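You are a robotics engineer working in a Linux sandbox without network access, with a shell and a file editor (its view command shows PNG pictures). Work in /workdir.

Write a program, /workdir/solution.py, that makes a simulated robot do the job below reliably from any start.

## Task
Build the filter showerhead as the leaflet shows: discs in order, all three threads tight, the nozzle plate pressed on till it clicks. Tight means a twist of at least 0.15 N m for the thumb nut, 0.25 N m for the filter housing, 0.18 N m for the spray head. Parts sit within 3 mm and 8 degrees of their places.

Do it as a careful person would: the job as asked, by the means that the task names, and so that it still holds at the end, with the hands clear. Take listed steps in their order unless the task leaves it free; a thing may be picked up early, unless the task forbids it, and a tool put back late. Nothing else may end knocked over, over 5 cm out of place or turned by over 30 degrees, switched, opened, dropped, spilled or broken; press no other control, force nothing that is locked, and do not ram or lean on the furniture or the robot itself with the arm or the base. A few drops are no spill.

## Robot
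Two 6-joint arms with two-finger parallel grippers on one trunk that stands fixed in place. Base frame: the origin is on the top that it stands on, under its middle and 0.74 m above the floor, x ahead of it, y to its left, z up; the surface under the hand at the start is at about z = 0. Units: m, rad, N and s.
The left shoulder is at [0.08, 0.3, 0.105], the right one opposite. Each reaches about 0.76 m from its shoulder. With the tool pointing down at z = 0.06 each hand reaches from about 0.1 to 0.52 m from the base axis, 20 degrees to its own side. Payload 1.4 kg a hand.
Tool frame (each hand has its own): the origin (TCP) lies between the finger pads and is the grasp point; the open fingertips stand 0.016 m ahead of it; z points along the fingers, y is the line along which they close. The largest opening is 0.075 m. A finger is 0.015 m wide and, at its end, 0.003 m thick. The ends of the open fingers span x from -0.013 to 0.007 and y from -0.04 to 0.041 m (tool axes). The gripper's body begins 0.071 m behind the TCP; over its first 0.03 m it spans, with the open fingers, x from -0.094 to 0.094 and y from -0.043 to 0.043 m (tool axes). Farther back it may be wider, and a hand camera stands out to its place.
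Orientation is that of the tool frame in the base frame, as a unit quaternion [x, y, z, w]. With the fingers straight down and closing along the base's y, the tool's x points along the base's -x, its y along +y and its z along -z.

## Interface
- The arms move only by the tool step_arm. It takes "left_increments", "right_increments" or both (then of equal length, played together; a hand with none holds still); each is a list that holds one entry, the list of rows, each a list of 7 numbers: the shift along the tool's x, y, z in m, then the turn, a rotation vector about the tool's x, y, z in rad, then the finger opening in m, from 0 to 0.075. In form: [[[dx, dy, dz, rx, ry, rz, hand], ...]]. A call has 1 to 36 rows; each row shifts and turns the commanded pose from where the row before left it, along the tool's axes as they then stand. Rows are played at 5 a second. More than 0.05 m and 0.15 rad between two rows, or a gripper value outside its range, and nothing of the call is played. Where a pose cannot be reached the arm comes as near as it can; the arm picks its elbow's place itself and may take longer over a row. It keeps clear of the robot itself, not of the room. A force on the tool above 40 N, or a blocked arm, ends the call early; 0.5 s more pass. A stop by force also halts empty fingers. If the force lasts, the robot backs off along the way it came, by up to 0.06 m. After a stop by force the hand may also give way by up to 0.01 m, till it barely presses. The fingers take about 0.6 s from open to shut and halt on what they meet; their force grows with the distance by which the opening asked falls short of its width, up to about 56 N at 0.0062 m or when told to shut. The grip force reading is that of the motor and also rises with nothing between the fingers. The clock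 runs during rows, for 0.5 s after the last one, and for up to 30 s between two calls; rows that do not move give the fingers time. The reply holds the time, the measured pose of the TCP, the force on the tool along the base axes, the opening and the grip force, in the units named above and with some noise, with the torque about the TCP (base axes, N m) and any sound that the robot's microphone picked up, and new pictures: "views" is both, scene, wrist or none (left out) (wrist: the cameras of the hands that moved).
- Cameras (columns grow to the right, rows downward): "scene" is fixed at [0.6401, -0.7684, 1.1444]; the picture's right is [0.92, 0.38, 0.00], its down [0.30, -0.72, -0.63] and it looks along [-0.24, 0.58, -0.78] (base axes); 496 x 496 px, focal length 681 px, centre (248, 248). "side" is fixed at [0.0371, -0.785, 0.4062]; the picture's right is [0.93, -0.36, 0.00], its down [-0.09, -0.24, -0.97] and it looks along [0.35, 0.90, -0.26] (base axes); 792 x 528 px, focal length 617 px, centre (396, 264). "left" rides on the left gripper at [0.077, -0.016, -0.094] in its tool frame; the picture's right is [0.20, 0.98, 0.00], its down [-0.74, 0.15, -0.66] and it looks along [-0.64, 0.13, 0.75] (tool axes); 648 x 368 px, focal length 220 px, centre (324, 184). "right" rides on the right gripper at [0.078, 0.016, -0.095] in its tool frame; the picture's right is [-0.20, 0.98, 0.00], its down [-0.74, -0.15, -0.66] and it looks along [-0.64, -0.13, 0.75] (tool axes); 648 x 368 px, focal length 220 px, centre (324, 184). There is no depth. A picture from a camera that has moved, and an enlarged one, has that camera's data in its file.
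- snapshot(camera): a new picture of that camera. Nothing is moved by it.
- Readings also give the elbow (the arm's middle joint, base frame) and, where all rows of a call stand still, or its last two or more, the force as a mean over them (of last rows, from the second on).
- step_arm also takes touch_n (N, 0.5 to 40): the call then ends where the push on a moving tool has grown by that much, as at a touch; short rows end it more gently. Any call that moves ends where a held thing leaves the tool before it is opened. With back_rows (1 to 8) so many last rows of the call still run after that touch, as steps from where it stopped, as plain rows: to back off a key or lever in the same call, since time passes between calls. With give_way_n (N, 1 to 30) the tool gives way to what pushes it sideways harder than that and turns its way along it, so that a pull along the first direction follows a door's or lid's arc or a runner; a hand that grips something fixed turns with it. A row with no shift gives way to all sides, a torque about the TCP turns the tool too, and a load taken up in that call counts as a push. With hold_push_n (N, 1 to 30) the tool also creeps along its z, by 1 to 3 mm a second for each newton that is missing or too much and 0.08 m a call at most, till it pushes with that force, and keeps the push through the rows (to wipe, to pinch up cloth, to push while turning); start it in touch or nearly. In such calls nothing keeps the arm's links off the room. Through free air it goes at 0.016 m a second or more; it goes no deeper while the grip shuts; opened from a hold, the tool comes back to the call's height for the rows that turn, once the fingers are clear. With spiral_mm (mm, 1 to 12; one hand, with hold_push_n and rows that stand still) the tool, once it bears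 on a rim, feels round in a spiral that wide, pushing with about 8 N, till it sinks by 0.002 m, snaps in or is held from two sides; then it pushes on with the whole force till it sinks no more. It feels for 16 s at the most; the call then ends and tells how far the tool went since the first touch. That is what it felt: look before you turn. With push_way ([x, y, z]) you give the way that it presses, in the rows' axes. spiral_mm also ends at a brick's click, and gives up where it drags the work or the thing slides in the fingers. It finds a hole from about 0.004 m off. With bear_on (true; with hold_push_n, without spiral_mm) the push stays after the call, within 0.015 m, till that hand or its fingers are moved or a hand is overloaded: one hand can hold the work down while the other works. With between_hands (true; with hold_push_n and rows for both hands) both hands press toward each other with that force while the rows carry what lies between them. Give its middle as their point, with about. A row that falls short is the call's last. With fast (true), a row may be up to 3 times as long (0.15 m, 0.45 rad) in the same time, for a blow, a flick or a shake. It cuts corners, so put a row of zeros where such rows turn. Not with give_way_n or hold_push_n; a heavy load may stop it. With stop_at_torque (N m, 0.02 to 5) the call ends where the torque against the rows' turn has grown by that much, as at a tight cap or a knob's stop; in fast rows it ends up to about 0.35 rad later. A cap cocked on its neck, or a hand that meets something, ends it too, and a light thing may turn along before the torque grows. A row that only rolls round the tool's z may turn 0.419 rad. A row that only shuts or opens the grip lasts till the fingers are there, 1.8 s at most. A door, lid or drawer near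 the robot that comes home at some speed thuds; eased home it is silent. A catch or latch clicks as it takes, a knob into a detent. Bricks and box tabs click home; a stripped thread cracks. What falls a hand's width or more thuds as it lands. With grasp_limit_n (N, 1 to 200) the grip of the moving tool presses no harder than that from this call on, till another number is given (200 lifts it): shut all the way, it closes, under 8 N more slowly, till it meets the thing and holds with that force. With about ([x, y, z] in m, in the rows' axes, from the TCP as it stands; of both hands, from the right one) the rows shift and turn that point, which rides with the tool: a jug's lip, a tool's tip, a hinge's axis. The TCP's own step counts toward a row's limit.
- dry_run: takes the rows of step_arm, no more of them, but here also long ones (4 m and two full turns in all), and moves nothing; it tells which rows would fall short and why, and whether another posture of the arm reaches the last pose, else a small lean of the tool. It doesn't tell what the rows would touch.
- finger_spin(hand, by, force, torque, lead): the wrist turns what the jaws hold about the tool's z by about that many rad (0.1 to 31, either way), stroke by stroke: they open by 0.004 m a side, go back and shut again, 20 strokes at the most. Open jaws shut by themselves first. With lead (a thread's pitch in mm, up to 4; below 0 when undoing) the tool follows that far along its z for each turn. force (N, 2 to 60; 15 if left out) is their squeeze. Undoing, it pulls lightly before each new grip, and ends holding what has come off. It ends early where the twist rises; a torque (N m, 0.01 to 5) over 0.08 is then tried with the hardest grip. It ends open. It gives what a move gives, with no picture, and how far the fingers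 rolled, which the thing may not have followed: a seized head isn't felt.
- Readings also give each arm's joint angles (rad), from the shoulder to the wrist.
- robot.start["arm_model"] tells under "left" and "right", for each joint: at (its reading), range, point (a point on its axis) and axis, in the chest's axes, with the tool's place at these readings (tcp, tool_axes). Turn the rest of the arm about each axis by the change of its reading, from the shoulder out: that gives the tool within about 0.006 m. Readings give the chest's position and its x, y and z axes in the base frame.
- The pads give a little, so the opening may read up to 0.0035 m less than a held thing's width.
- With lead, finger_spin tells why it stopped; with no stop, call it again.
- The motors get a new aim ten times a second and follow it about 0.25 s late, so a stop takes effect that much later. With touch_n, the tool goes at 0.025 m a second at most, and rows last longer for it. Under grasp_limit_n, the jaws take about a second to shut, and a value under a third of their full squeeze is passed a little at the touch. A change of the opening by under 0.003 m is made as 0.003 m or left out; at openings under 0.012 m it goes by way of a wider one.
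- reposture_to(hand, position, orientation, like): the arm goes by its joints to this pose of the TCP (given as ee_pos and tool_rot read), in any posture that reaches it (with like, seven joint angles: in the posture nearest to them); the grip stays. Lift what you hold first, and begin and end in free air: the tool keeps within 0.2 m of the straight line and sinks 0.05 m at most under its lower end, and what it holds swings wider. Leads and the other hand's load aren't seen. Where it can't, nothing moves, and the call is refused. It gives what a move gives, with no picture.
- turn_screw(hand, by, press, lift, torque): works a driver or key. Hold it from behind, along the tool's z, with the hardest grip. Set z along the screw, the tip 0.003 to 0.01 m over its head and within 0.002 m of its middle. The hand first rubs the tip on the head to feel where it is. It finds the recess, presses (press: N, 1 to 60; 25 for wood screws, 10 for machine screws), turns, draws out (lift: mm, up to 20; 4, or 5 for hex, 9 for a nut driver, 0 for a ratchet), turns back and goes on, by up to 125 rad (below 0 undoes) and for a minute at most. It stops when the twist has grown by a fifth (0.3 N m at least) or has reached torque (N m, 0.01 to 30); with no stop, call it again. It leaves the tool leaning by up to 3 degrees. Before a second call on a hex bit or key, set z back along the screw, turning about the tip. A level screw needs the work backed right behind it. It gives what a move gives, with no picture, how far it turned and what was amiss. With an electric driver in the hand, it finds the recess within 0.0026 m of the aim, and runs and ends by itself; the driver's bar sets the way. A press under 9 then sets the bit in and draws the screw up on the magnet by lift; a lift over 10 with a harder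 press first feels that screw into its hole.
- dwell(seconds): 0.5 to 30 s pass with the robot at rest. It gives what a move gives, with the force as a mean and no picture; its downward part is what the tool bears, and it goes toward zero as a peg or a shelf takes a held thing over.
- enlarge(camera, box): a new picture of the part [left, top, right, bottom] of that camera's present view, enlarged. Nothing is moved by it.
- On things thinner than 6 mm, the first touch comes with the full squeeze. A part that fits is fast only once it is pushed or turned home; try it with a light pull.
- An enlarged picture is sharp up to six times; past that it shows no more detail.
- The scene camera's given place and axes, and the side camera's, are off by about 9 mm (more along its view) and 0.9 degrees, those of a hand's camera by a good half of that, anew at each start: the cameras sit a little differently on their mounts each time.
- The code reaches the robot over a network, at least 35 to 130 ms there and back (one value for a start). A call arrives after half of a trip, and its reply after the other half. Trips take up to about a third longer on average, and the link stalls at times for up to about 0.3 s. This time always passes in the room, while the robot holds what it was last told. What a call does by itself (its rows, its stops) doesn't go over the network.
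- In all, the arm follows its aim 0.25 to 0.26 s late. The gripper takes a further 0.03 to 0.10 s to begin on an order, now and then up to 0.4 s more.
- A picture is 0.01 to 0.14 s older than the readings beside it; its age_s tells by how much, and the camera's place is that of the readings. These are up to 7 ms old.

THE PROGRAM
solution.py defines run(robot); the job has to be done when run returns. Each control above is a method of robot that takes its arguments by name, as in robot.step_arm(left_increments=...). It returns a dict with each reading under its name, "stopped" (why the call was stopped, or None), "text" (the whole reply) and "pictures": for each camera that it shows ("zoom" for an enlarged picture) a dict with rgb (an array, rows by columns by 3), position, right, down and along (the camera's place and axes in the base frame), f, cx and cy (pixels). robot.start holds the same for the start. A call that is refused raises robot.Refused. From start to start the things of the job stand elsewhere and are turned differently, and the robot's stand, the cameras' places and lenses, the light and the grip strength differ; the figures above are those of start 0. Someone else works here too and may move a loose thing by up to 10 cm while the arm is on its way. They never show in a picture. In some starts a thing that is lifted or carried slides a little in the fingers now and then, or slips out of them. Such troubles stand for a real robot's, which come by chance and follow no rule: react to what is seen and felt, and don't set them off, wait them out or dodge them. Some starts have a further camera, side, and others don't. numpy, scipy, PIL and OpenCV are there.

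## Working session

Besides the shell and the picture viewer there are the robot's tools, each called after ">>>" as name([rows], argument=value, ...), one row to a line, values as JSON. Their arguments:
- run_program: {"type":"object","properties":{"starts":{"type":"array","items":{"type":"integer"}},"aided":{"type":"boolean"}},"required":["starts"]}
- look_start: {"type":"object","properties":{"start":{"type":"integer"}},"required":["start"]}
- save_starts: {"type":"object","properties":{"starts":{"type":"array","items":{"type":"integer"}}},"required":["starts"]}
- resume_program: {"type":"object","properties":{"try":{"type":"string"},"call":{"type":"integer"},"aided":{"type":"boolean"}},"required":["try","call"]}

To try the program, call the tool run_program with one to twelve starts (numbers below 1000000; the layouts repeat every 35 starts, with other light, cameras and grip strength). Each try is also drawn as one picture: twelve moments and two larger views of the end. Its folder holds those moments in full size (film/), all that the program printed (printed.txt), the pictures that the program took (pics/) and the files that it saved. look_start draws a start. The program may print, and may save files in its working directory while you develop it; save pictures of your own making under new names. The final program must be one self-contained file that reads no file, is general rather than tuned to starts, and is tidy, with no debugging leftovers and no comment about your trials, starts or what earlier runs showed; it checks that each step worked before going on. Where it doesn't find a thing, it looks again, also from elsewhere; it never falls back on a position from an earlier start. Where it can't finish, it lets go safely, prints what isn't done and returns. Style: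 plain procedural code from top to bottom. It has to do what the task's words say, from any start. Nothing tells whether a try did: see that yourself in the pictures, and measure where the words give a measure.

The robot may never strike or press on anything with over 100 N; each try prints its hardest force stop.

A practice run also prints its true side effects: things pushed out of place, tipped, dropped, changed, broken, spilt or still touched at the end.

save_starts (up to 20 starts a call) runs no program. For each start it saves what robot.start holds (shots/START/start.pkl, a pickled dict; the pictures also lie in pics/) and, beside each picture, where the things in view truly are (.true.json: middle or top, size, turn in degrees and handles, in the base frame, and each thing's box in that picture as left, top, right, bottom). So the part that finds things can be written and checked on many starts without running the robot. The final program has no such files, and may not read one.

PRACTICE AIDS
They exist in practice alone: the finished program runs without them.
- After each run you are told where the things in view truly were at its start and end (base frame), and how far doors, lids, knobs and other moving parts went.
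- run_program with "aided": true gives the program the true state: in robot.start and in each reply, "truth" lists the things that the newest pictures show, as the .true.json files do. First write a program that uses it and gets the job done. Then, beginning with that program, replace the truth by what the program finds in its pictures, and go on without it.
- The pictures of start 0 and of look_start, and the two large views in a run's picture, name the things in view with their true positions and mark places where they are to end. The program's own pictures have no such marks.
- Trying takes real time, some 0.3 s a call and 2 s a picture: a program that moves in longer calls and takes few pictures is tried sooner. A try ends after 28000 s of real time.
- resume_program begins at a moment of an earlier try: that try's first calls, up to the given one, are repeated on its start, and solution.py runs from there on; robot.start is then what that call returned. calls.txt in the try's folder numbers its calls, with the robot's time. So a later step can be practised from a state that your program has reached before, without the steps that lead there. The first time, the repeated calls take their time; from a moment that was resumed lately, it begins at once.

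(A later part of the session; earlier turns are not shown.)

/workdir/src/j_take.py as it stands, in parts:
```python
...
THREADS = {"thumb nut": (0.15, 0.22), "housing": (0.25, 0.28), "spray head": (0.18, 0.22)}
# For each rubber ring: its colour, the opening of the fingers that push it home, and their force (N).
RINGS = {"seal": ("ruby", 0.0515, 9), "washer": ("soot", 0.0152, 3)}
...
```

```bash
cd /workdir && for d in runs/04[5-9]_* runs/05[0-4]_* runs/069_* runs/07[0-2]_*; do echo -n "${d#runs/} [$(grep -c '== checkpoint' $d/log.txt)]: "; grep -h "TROUBLE\|thud" $d/log.txt | sed 's/TROUBLE the //; s/ of the fingers//; s/  TEXT //; s/heard: //' | cut -c1-40 | head -5 | tr '\n' ';'; echo; done 2>/dev/null; cat x2.py e55.py
```

```text
045_start0 [11]: 
045_start1 [13]: 
045_start2 [2]: 
045_start4 [12]: 
046_start4 [0]: 
047_start1 [0]: 
048_start1 [0]: 
049_start0 [2]: seal does not sit in its place;
049_start13 [2]: seal keeps slipping out;
049_start2 [2]: seal does not sit in its place;
049_start5 [2]: seal does not sit in its place;
050_start0 [2]: 
050_start13 [2]: 
050_start2 [2]: 
050_start5 [2]: 
051_start13 [0]: 
051_start2 [0]: 
051_start5 [0]: 
051_start8 [0]: 
052_start0 [15]: 
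052_start1 [15]: 
052_start3 [2]: 
052_start5 [15]: 
053_start10 []: 
053_start2 []: 
053_start3 []: 
053_start4 []: 
053_start6 []: 
053_start7 []: 
053_start8 []: 
053_start9 []: 
054_start2 [12]: clay disc slipped out;flow limiter slipped out;
054_start3 [4]: TROUBLE neither hand can take the copper;
054_start4 [15]: 
054_start6 [13]: 1110 thud;
054_start7 [13]: washer slipped out;1429 thud;washer slipped out;TROUBLE neither hand can take the washer;
069_start11 [4]: left arm was stopped on its way;
069_start17 [4]: housing slipped out;
069_start3 [4]: housing slipped out;
069_start31 [4]: 299 thud;
069_start7 [4]: 101 thud;housing slipped out;
070_start11 [1]: 
070_start7 [1]: 
071_start10 [11]: TROUBLE test drop;TROUBLE test drop;TROUBLE FINAL not found;TROUBLE test drop;TROUBLE test drop;
071_start14 [11]: TROUBLE test drop;TROUBLE test drop;205 thud;TROUBLE test drop;TROUBLE there is no place to lay the thu;
071_start15 [11]: TROUBLE test drop;192 thud, thud, thud;TROUBLE test drop;TROUBLE FINAL not found;331 thud;
071_start9 [11]: TROUBLE test drop;TROUBLE test drop;TROUBLE FINAL not found;TROUBLE test drop;TROUBLE test drop;
072_start43 [15]: 
072_start45 [2]: 
072_start48 [10]: carbon disc slipped out;
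072_start55 [14]: housing slipped out;2125 thud;2126 thud;2127 thud, thud;spray head slipped out;
072_start59 [12]: flow limiter could not be picked up;flow limiter could not be picked up;flow limiter could not be picked up;flow limiter could not be picked up;flow limiter could not be picked up;
072_start68 [2]: 
# dev: emulated slips
_send=send
def send(hand,rows,**o):
    k=state.get('drop_in')
    if k is None or not len(load[hand]): return _send(hand,rows,**o)
    if k>=len(rows): state['drop_in']=k-len(rows); return _send(hand,rows,**o)
    state['drop_in']=None; w=min(WIDE,round(span_of(held['name'])[0]+0.004,4)); opening[hand]=w
    _send(hand,rows[:k]+[r[:6]+[w] for r in rows[k:k+3]]+still(hand,2),grasp_limit_n=200) if k==0 else (_send(hand,rows[:k]+[r[:6]+[w] for r in rows[k:k+3]]+still(hand,2)))
    for h in SIDE: rebase(h)
    say('NOTE dropped at',np.round(in_hand(hand)['p']*1000)); held['gone']=True
    raise Trouble('test drop')
def recover(name):
    for hand in SIDE:
        if len(load[hand]): note(dict(things[name], p=in_hand(hand)["p"] * [1, 1, 0]))
    empty_hands(); truth(name)
    if not find_again(name,things[name]['p']): raise Missing('not found')
def carry(name):
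    hand,tilt=fetch(name); heading=best_at_tower(hand,name,tilt)[1]
    p,axes=carry_pose(hand,tower_at(0),tool_axes(heading,tilt))
    travel(hand,joints_for(hand,p+clear_height(name)*UP,axes)); return hand
def assemble():
    rs=np.random.RandomState(int(abs(things['housing']['p'][0])*1e6))
    for name in LIST:
        state['drop_in']=int(rs.choice([4,5,6,12,18,24]))
        try:
            for k in range(4):
                try:
                    hand=carry(name)
                    if state['drop_in'] is not None: state['drop_in']=0; send(hand,still(hand,3))
                    truth(name); put_aside(hand); travel(hand,REST); truth(name); break
                except Missing: raise
                except Trouble as t:
                    say('TROUBLE',t)
                    if 'neither' in str(t): raise
                    recover(name)
        except Trouble as t:
            say('TROUBLE FINAL',t); print(name,t)
            for h in SIDE:
                if len(load[h]): let_go(h)
        checkpoint(name+str(state['n']))
LIST=['flow limiter','spray head','thumb nut','washer','first mesh','nozzle plate','flow limiter','spray head','seal','copper disc']
```

```bash
cd /workdir && sed -n '/checkpoint washer/,$p' runs/072_start55/log.txt | cut -c1-110 | head -30; cat tr.py; ls runs/072_start55/views | tail -12; cat src/g_calib.py | sed -n 1,75p
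```

```text
== checkpoint washer call 2133 t 3343.0 cpu 476 MB 466 wall 79709
spray head None inf shift (np.float64(0.021376246235276918), 'right')
  take [ 10. -24.] [ 226. -330.    0.] [0. 0. 1.]
  look 2137 spray head 0.60 [ 0.5 -1.7  0.5] [0. 0. 1.]
  look 2140 spray head 0.63 [0.2 0.4 0.2] [0. 0. 1.]
  at [ 0.5 -0.8  0.2]
  grip n2148 F [1.3 0.1 0.5] w 0.0568 g 27.8
STOP 2149 stopped in row 7 (right hand): the held thing left the tool; the commanded pose is now the measured 
TROUBLE the spray head slipped out of the fingers
  TRUE spray head [ 241 -357   24] tilt 73 yaw -153.0 size [0.058, 0.058, 0.062]
  sighted None 0.51 [ 219. -345.   -2.]
  found 0.14 [ 225. -353.   29.] [ 0.19 -0.9   0.4 ]
  sighted None 0.5 [ 235. -339.   31.]
  found 0.14 [ 240. -338.   25.] [-0.5  -0.8   0.34]
  sighted None 0.43 [ 256. -426.   -2.]
  found 0.07 [ 251. -424.   25.] [ 0.72 -0.61  0.32]
  sighted 0 0.52 [-54. -25.  -2.]
  sighted 0 0.49 [585. -42.  -2.]
  found 0.15 [589. -31.  35.] [0.07 0.86 0.5 ]
  sighted 0 0.46 [-26. -37.  -2.]
  found 0.18 [-26. -33.  30.] [0. 0. 1.]
  sighted -0.15 0.5 [584. -43.  -2.]
  found 0.15 [588. -30.  35.] [0.09 0.86 0.5 ]
  sighted -0.15 0.47 [ 231. -377.   31.]
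  found 0.19 [ 235. -362.   24.] [ 0.37 -0.88  0.29]
  sighted -0.15 0.45 [-13. -44.  -2.]
  found 0.18 [ -2. -36.  32.] [0. 0. 1.]
== checkpoint stopped call 2267 t 3643.4 cpu 510 MB 537 wall 79918
from off import *
fake(0)
ims=[]
kw=dict(a.split('=') for a in sys.argv[1:] if '=' in a); cols=int(kw.get('cols',4)); scale=float(kw.get('scale',0.6)); plain=kw.get('plain')
for spec in [a for a in sys.argv[1:] if '=' not in a]:
    run,st,sel=spec.split(':')
    for f in sorted(glob.glob(f'runs/{run}_start{st}/views/*.pkl')):
        b=os.path.basename(f)[:-4]; n=int(b[:4])
        if not any((x.isalpha() and b.endswith('_'+x)) or (not x.isalpha() and int(x.split('-')[0])<=n<=int(x.split('-')[-1])) for x in sel.split(',')): continue
        v=fix(pickle.load(open(f,'rb'))); errors.update(v.get('errors',{})); im=v['rgb'].copy()
        if not plain:
            for o,c in zip(v.get('objs',[]),[(255,0,0),(0,255,0),(255,255,0)]):
                if o['shape'] is not None: draw(v,o['p']+contour(v,o)[0][::2],c,im)
        im=flip(im); cv2.putText(im,f'{st}:{b} '+v.get('text','')[:36],(4,20),0,0.6,(255,255,0),2); ims.append(im)
montage(ims,min(cols,len(ims)),'/workdir/m.png',scale); print(len(ims))
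2174_00_again.pkl
2174_01_again.pkl
2213_00_again.pkl
2213_01_again.pkl
2218_00_again.pkl
2218_01_again.pkl
2257_00_again.pkl
2257_01_again.pkl
2262_00_again.pkl
2262_01_again.pkl
2267_00_again.pkl
2267_01_again.pkl


# ---------------------------------------------------------------- learning how the arms really stand

def tip_corners(gap):
    return np.array([[0.007, s * (gap / 2 + 0.0015), 0.016] for s in (1, -1)])


def find_tips(views):
    """The pixels of the two fingertips, which stay in place while the background changes."""
    grey = np.median([view["rgb"].mean(-1, dtype=np.float32) for view in views], 0).astype(np.float32)
    fine = cv2.resize(grey, None, fx=5, fy=5, interpolation=cv2.INTER_CUBIC)
    dark = fine < (np.percentile(grey, 10) + np.percentile(grey, 50)) / 2
    labels = cv2.connectedComponents(dark.astype(np.uint8))[1]
    rows, columns = np.nonzero(labels == np.bincount(labels[dark]).argmax())
    p, axes = true_pose(views[0]["hand"], views[0]["q"])
    guesses = project(views[0], p + tip_corners(views[0]["gap"]) @ axes.T)[:, 0]
    tips = []
    for guess in guesses:
        side = (columns / 5 - guesses.mean()) * (guess - guesses.mean()) > 0
        top = np.sort(rows[side])[12]
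        tips.append([columns[side & (rows < top + 9)].mean() / 5 - 0.4, top / 5 - 0.7])
    state["tips", views[0]["hand"]] = views[0], np.array(tips)


def softened(miss, scale):
    """Misses whose squares grow only slowly beyond a scale."""
    return np.sign(miss) * scale * np.sqrt(np.log1p((miss / scale) ** 2))


def cameras(views):
    return np.array([view["p"] for view in views]), np.array([view["R"] for view in views])


def calibrate(views, misses, more=()):
    """Finds the arms' errors, and more unknowns, that make the misses seen from these views least."""
    hands = np.array([view["hand"] for view in views])
    q = np.array([view["q"] for view in views])

    def total(x):
        p, axes, rest = np.zeros((len(q), 3)), np.zeros((len(q), 3, 3)), [x[:48]]
        for hand, e in zip(SIDE, USUAL + SPREAD * x[:48].reshape(2, 24)):
            p[hands == hand], axes[hands == hand] = camera_at(hand, *true_pose(hand, q[hands == hand], e), e)
            view, tips = state["tips", hand]
            offset, mounted = camera_at(hand, np.zeros(3), np.eye(3), e)
            rest.append(6 * (project(dict(view, p=offset, R=mounted), tip_corners(view["gap"])) - tips).ravel())
        return np.concatenate([misses(x[48:], p, axes), *rest])

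    x = least_squares(total, np.concatenate([(errors[hand] - USUAL) / SPREAD for hand in SIDE] + [more]), max_nfev=6).x
    errors.update(zip(SIDE, USUAL + SPREAD * x[:48].reshape(2, 24)))
    for view in views:
        placed(view)
    return x[48:]


def calibrate_roughly(views):
    """Makes the views agree on where the coloured patches lie, whatever they are."""
    calibrate(views, lambda *_: [])
    spots = [(i, np.r_[(pixel - view["c"]) / view["f"], 1], colour) for i, view in enumerate(views) for pixel, colour in blobs(view)]
    if len(spots) < 10:
        raise Trouble("too little is seen on the table")
    index, ways, colours = (np.array(column) for column in zip(*spots))
    a, b = np.nonzero((index[:, None] < index) & (norm((colours[:, None] - colours) * [0.4, 1, 1]) < 0.25))

    def apart(p, axes):
        way = apply(axes[index], ways)
        ground = p[index] + way * (0.01 - p[index, 2:]) / np.minimum(way[:, 2:], -0.1)
        return (ground[a] - ground[b])[:, :2]

    for reach in (0.1, 0.04, 0.015):
        near = norm(apart(*cameras(views))) < reach
        a, b = a[near], b[near]
        calibrate(views, lambda _, p, axes: softened(apart(p, axes).ravel(), reach / 5) / 0.003)
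```

```bash
cd /workdir && sed -n 75,125p src/g_calib.py; ls runs/072_start55/views | grep "^21[56]"; python tr.py 072:55:2150-2170 cols=2 scale=0.7; cat off.py | head -40
```

```text
# ---------------------------------------------------------------- measuring where things are

def refine(things, views, reaches=(3, 2, 1), arms=False):
    """Shifts and tilts things, each by about its play, till their outlines lie on the edges in the views.

    The reaches, in mm, say how far off an edge may be in each round. With arms, the arms' errors are learnt too."""
    first = np.array([[thing["p"], thing["axis"]] for thing in things])
    play = np.array([thing["play"] for thing in things])
    frames = np.array([frame(axis) for axis in first[:, 1]])
    x = np.zeros(5 * len(things))

    def moves(x):
        x = x.reshape(-1, 5)
        return x[:, :3] * play[:, [0, 0, 1]], rot(apply(frames[:, :, :2], x[:, 3:] * play[:, 2:]))

    for reach in reaches:
        turns, found = moves(x)[1], []
        for k, thing in enumerate(things):
            for i, view in enumerate(views):
                points, normals = contour(view, thing)
                if len(points) > 5:
                    pixels = max(1.5, reach / 1000 * view["f"] / norm(view["p"] - thing["p"]))
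                    at = project(view, thing["p"] + points)
                    if pixels > 8:
                        edge, trust = edges(view, at + best_shift(view, at, normals, pixels), normals, 3 + pixels / 8)
                    else:
                        edge, trust = edges(view, at, normals, pixels)
                    weight = np.sqrt(trust * 10000 / view["f"] / (len(points) + 30))
                    found.append(np.c_[np.tile([k, i, view["f"], max(0.5, pixels / 4)], (len(points), 1)), points @ turns[k], normals, edge - view["c"], weight, trust])
        if not found:
            return np.zeros(len(things))
        found = np.vstack(found)
        (k, i), (f, scale), (weight, trust) = found[:, :2].T.astype(int), found[:, 2:4].T, found[:, 11:].T

        def off_edge(x, p, axes):
            shifts, turns = moves(x)
            local = np.einsum("ni,nij->nj", (first[:, 0] + shifts)[k] + np.einsum("nij,nj->ni", turns[k], found[:, 4:7]) - p[i], axes[i])
            return ((f[:, None] * local[:, :2] / local[:, 2:] - found[:, 9:11]) * found[:, 7:9]).sum(1)

        def misses(x, p, axes):
            return np.r_[weight * softened(off_edge(x, p, axes), scale), x]

        x = calibrate(views, misses, x) if arms else least_squares(misses, x, args=cameras(views), max_nfev=8).x
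        for thing, (p, axis), shift, turned in zip(things, first, *moves(x)):
            thing.update(p=p + shift, axis=turned @ axis)
    on_edge = trust * np.exp(-(off_edge(x, *cameras(views)) / (1.5 * scale)) ** 2)
    return np.bincount(k, on_edge, len(things)) / (np.bincount(k, minlength=len(things)) + 10)
2164_00_again.pkl
2164_01_again.pkl
2169_00_again.pkl
2169_01_again.pkl
4
import pickle,sys,numpy as np,glob
exec(''.join(open(f).read() for f in sorted(glob.glob('/workdir/src/[a-z]_*.py'))+['/workdir/src/dev.py']))
from tools import montage
class Rb: pass
def fake(start):
    r=Rb(); r.start=pickle.load(open(f'/workdir/shots/{start}/start.pkl','rb')); begin(r)
def fix(v):
    o=v.get('other',REST); v['other']=o if isinstance(o,tuple) else (o,WIDE); return v
def views(run,tag="*"): return [fix(dict(pickle.load(open(f,"rb")),name=f.split("/")[-1][:-4])) for f in sorted(glob.glob(f"/workdir/runs/{run}{chr(42) if len(run)==3 else str()}/views/*_{tag}.pkl"))]
def flip(im): return np.ascontiguousarray(im[::-1,::-1])
def draw(v,X,col=(255,0,0),im=None,k=1):
    if im is None: im=cv2.resize(v['rgb'],None,fx=k,fy=k,interpolation=cv2.INTER_CUBIC)
    for u in (project(v,X)+0.5)*k-0.5:
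        if abs(u).max()<5000: cv2.circle(im,tuple(np.round(u*16).astype(int)),8,col,-1,cv2.LINE_AA,4)
    return im
def gridpic(v,o,ax,r,z0,z1,s=0.0001,every=0.005):
    ax=np.array(ax,float); u=unit(np.cross(ax,v['p']-o))
    a,z=np.meshgrid(np.arange(-r,r,s),np.arange(z1,z0,-s)); m=project(v,o+a[...,None]*u+z[...,None]*ax).astype(np.float32)
    im=cv2.remap(v['rgb'],m,None,2)
    for k in range(int(np.ceil(z0/every)),int(z1/every)+1):
        i=min(im.shape[0]-1,int(round((z1-k*every)/s))); im[i,::5]=(255,0,0); cv2.putText(im,str(round(k*every*1000)),(0,i),0,0.4,(255,255,0))
    for k in range(-int(r/every),int(r/every)+1): im[::5,min(im.shape[1]-1,int(round((r+k*every)/s)))]=(255,0,0)
    return im
def bundle(V,shapefn,d0,p0,ax0=UP,sp=(0.01,0.01,1e-5),sa=1e-5,sd=0.002,reaches=(12,8,5,3,2,1.5,1.5),group=None,sv=(0.001,0.003)):
    """dims d (mm), pose, per-view perturbation"""
    d0=np.array(d0,float); n=len(d0); group=group or list(range(len(V))); G=max(group)+1
    sig=np.r_[np.ones(n)*sd*1000,sp,[sa]*3,np.tile([sv[0]]*3+[sv[1]]*3,G)]; x=np.zeros(len(sig))
    def un(x):
        y=x*sig; W=[dict(v,p=v['p']+y[n+6+6*g:n+9+6*g],R=rot(y[n+9+6*g:n+12+6*g])@v['R']) for v,g in zip(V,group)]
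        return d0+y[:n],np.array(p0)+y[n:n+3],rot(y[n+3:n+6]),W
    def sh(d): return np.array(shapefn(*d),float)*[0.001,0.001,1]
    for v in V: soft(v)
    for w in reaches:
        d,p,A,W=un(x); S=sh(d); M=[]
        for v in W:
            ax=A@ax0; P,nr=contour(v,S,p,ax); E,wt=edges(v,project(v,p+P),nr,w)
            z=P@ax; rad_=P-z[:,None]*ax; r=norm(rad_); rz=np.c_[r,z]
            a,b=S[:-1,:2],S[1:,:2]; t=np.clip(((rz[:,None]-a)*(b-a)).sum(-1)/(((b-a)**2).sum(-1)+1e-14),0,1); k=norm(a+t[...,None]*(b-a)-rz[:,None]).argmin(1)
            M.append((unit(rad_)@A,k,t[np.arange(len(k)),k],nr,E,wt))
        def f(x):
```

View /workdir/m.png

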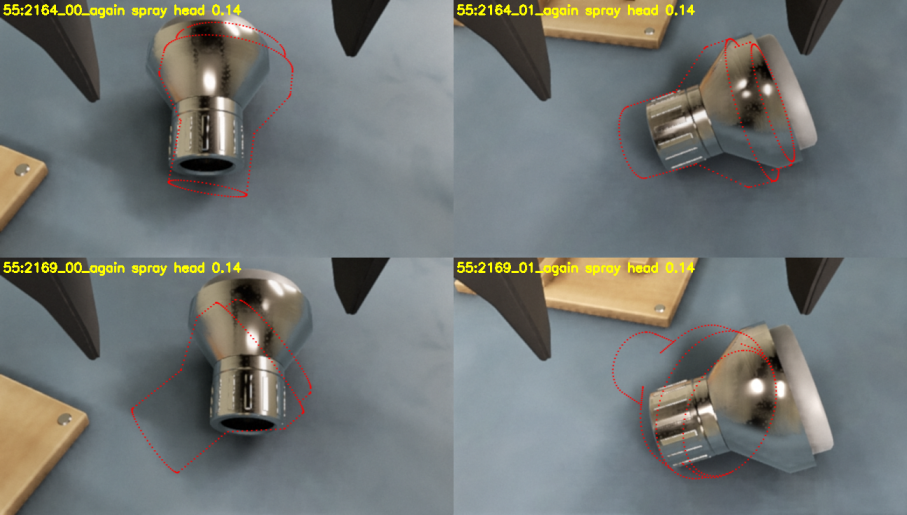

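```bash
cd /workdir && for d in runs/071_*; do echo $d; grep -A3 "NOTE dropped" $d/log.txt | grep "NOTE\|TRUE" | sed 's/NOTE dropped at//; s/size.*//; s/yaw.*//' | paste - - | tr -s ' '; grep "FINAL" $d/log.txt | tr '\n' ';'; echo; done; grep -h -A1 "slipped out" runs/0[567]*/log.txt | grep TRUE | cut -c1-70
```

```text
runs/071_start10
 [174. 203. 74.]	 TRUE flow limiter [149 213 7] tilt 90 
 [285. -93. 76.]	 TRUE spray head [213 -9 31] tilt 180 
 [427. 163. 74.]	 TRUE thumb nut [433 166 7] tilt 0 
 [249. 51. 198.]	 TRUE washer [188 46 3] tilt 180 
 [603. 183. 67.]	 TRUE first mesh [393 46 4] tilt 0 
 TRUE first mesh [625 185 4] tilt 0 	 [100. 152. 77.]
 TRUE nozzle plate [111 151 7] tilt 0 	 [408. 250. 97.]
 TRUE flow limiter [458 380 7] tilt 90 	 [111. -1. 95.]
 TRUE seal [ 79 -46 11] tilt 180 	 [297. 54. 193.]
 TRUE copper disc [436 -90 7] tilt 0 	
TROUBLE FINAL not found;TROUBLE FINAL the right arm was stopped on its way;TROUBLE FINAL the spray head is nowhere to be seen;
runs/071_start14
 [523. -13. 73.]	 TRUE flow limiter [470 -6 10] tilt 180 
 [247. 45. 75.]	 TRUE spray head [237 41 31] tilt 0 
 [352. -5. 229.]	 TRUE thumb nut [ 37 -45 13] tilt 90 
 [371. 8. 228.]	 TRUE washer [362 2 179] tilt 0 
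 [327. 49. 311.]	 TRUE first mesh [ 368 -132 4] tilt 0 
 TRUE first mesh [424 372 21] tilt 90 	 [ 465. -189. 76.]
 TRUE nozzle plate [ 456 -195 7] tilt 0 	 [366. 6. 215.]
 TRUE flow limiter [365 3 187] tilt 119 	 [202. 183. 73.]
 TRUE spray head [176 148 24] tilt 73 	 [ 299. -161. 98.]
 TRUE seal [ 288 -163 20] tilt 0 	 [482. 79. 362.]
 TRUE copper disc [522 290 7] tilt 180 	
TROUBLE FINAL there is no place to lay the thumb nut down;TROUBLE FINAL neither hand can take the washer;TROUBLE FINAL not found;TROUBLE FINAL not found;TROUBLE FINAL not found;
runs/071_start15
 [ 452. -144. 62.]	 TRUE flow limiter [ 429 -151 7] tilt 90 
 [415. 60. 214.]	 TRUE spray head [ 38 112 24] tilt 73 
 [435. 74. 247.]	 TRUE thumb nut [505 40 13] tilt 90 
 [415. 60. 222.]	 TRUE washer [410 51 77] tilt 0 
 [221. -17. 237.]	 TRUE first mesh [219 156 4] tilt 0 
 TRUE first mesh [248 -3 4] tilt 0 	 [416. 50. 253.]
 TRUE nozzle plate [349 -51 11] tilt 170 	 [ 200. -150. 84.]
 TRUE flow limiter [ 191 -174 7] tilt 90 	 [500. 168. 241.]
 TRUE copper disc [509 176 7] tilt 0 	
TROUBLE FINAL not found;TROUBLE FINAL neither hand can take the thumb nut;TROUBLE FINAL not found;TROUBLE FINAL not found;TROUBLE FINAL the spray head is nowhere to be seen;TROUBLE FINAL the seal is nowhere to be seen;
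runs/071_start9
 [ 425. -100. 72.]	 TRUE flow limiter [406 -91 7] tilt 90 
 [291. 13. 77.]	 TRUE spray head [213 122 39] tilt 152 
 [280. 428. 76.]	 TRUE thumb nut [275 426 7] tilt 0 
 [ 342. -169. 91.]	 TRUE washer [ 295 -128 8] tilt 147 
 [514. 267. 73.]	 TRUE first mesh [340 195 4] tilt 0 
 TRUE first mesh [501 259 4] tilt 0 	 [ 543. -236. 72.]
 TRUE nozzle plate [ 538 -240 7] tilt 0 	 [199. 349. 84.]
 TRUE flow limiter [193 358 7] tilt 90 	 [ 350. -116. 93.]
 TRUE seal [ 340 -117 20] tilt 0 	 [400. 281. 75.]
 TRUE copper disc [391 279 7] tilt 0 	
TROUBLE FINAL not found;TROUBLE FINAL the spray head is nowhere to be seen;
  TRUE clay disc [233  78   7] tilt 0 yaw -125.0 size [0.046, 0.046, 0
  TRUE flow limiter [ 434 -153    7] tilt 90 yaw 43.0 size [0.013, 0.0
  TRUE washer [ 248 -313    3] tilt 0 yaw 153.0 size [0.021, 0.02, 0.0
  TRUE washer [ 790 -446    3] tilt 91 yaw 0.0 size [0.021, 0.02, 0.00
  TRUE housing [ 204 -195   28] tilt 90 yaw 179.0 size [0.058, 0.058, 
  TRUE housing [ 176 -132   29] tilt 90 yaw -40.0 size [0.058, 0.058, 
  TRUE housing [ 410 -199   29] tilt 90 yaw 124.0 size [0.058, 0.058, 
  TRUE carbon disc [448 162   7] tilt 0 yaw -176.0 size [0.046, 0.046,
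  TRUE housing [305 210  29] tilt 90 yaw 150.0 size [0.058, 0.058, 0.1
  TRUE spray head [ 241 -357   24] tilt 73 yaw -153.0 size [0.058, 0.0
```

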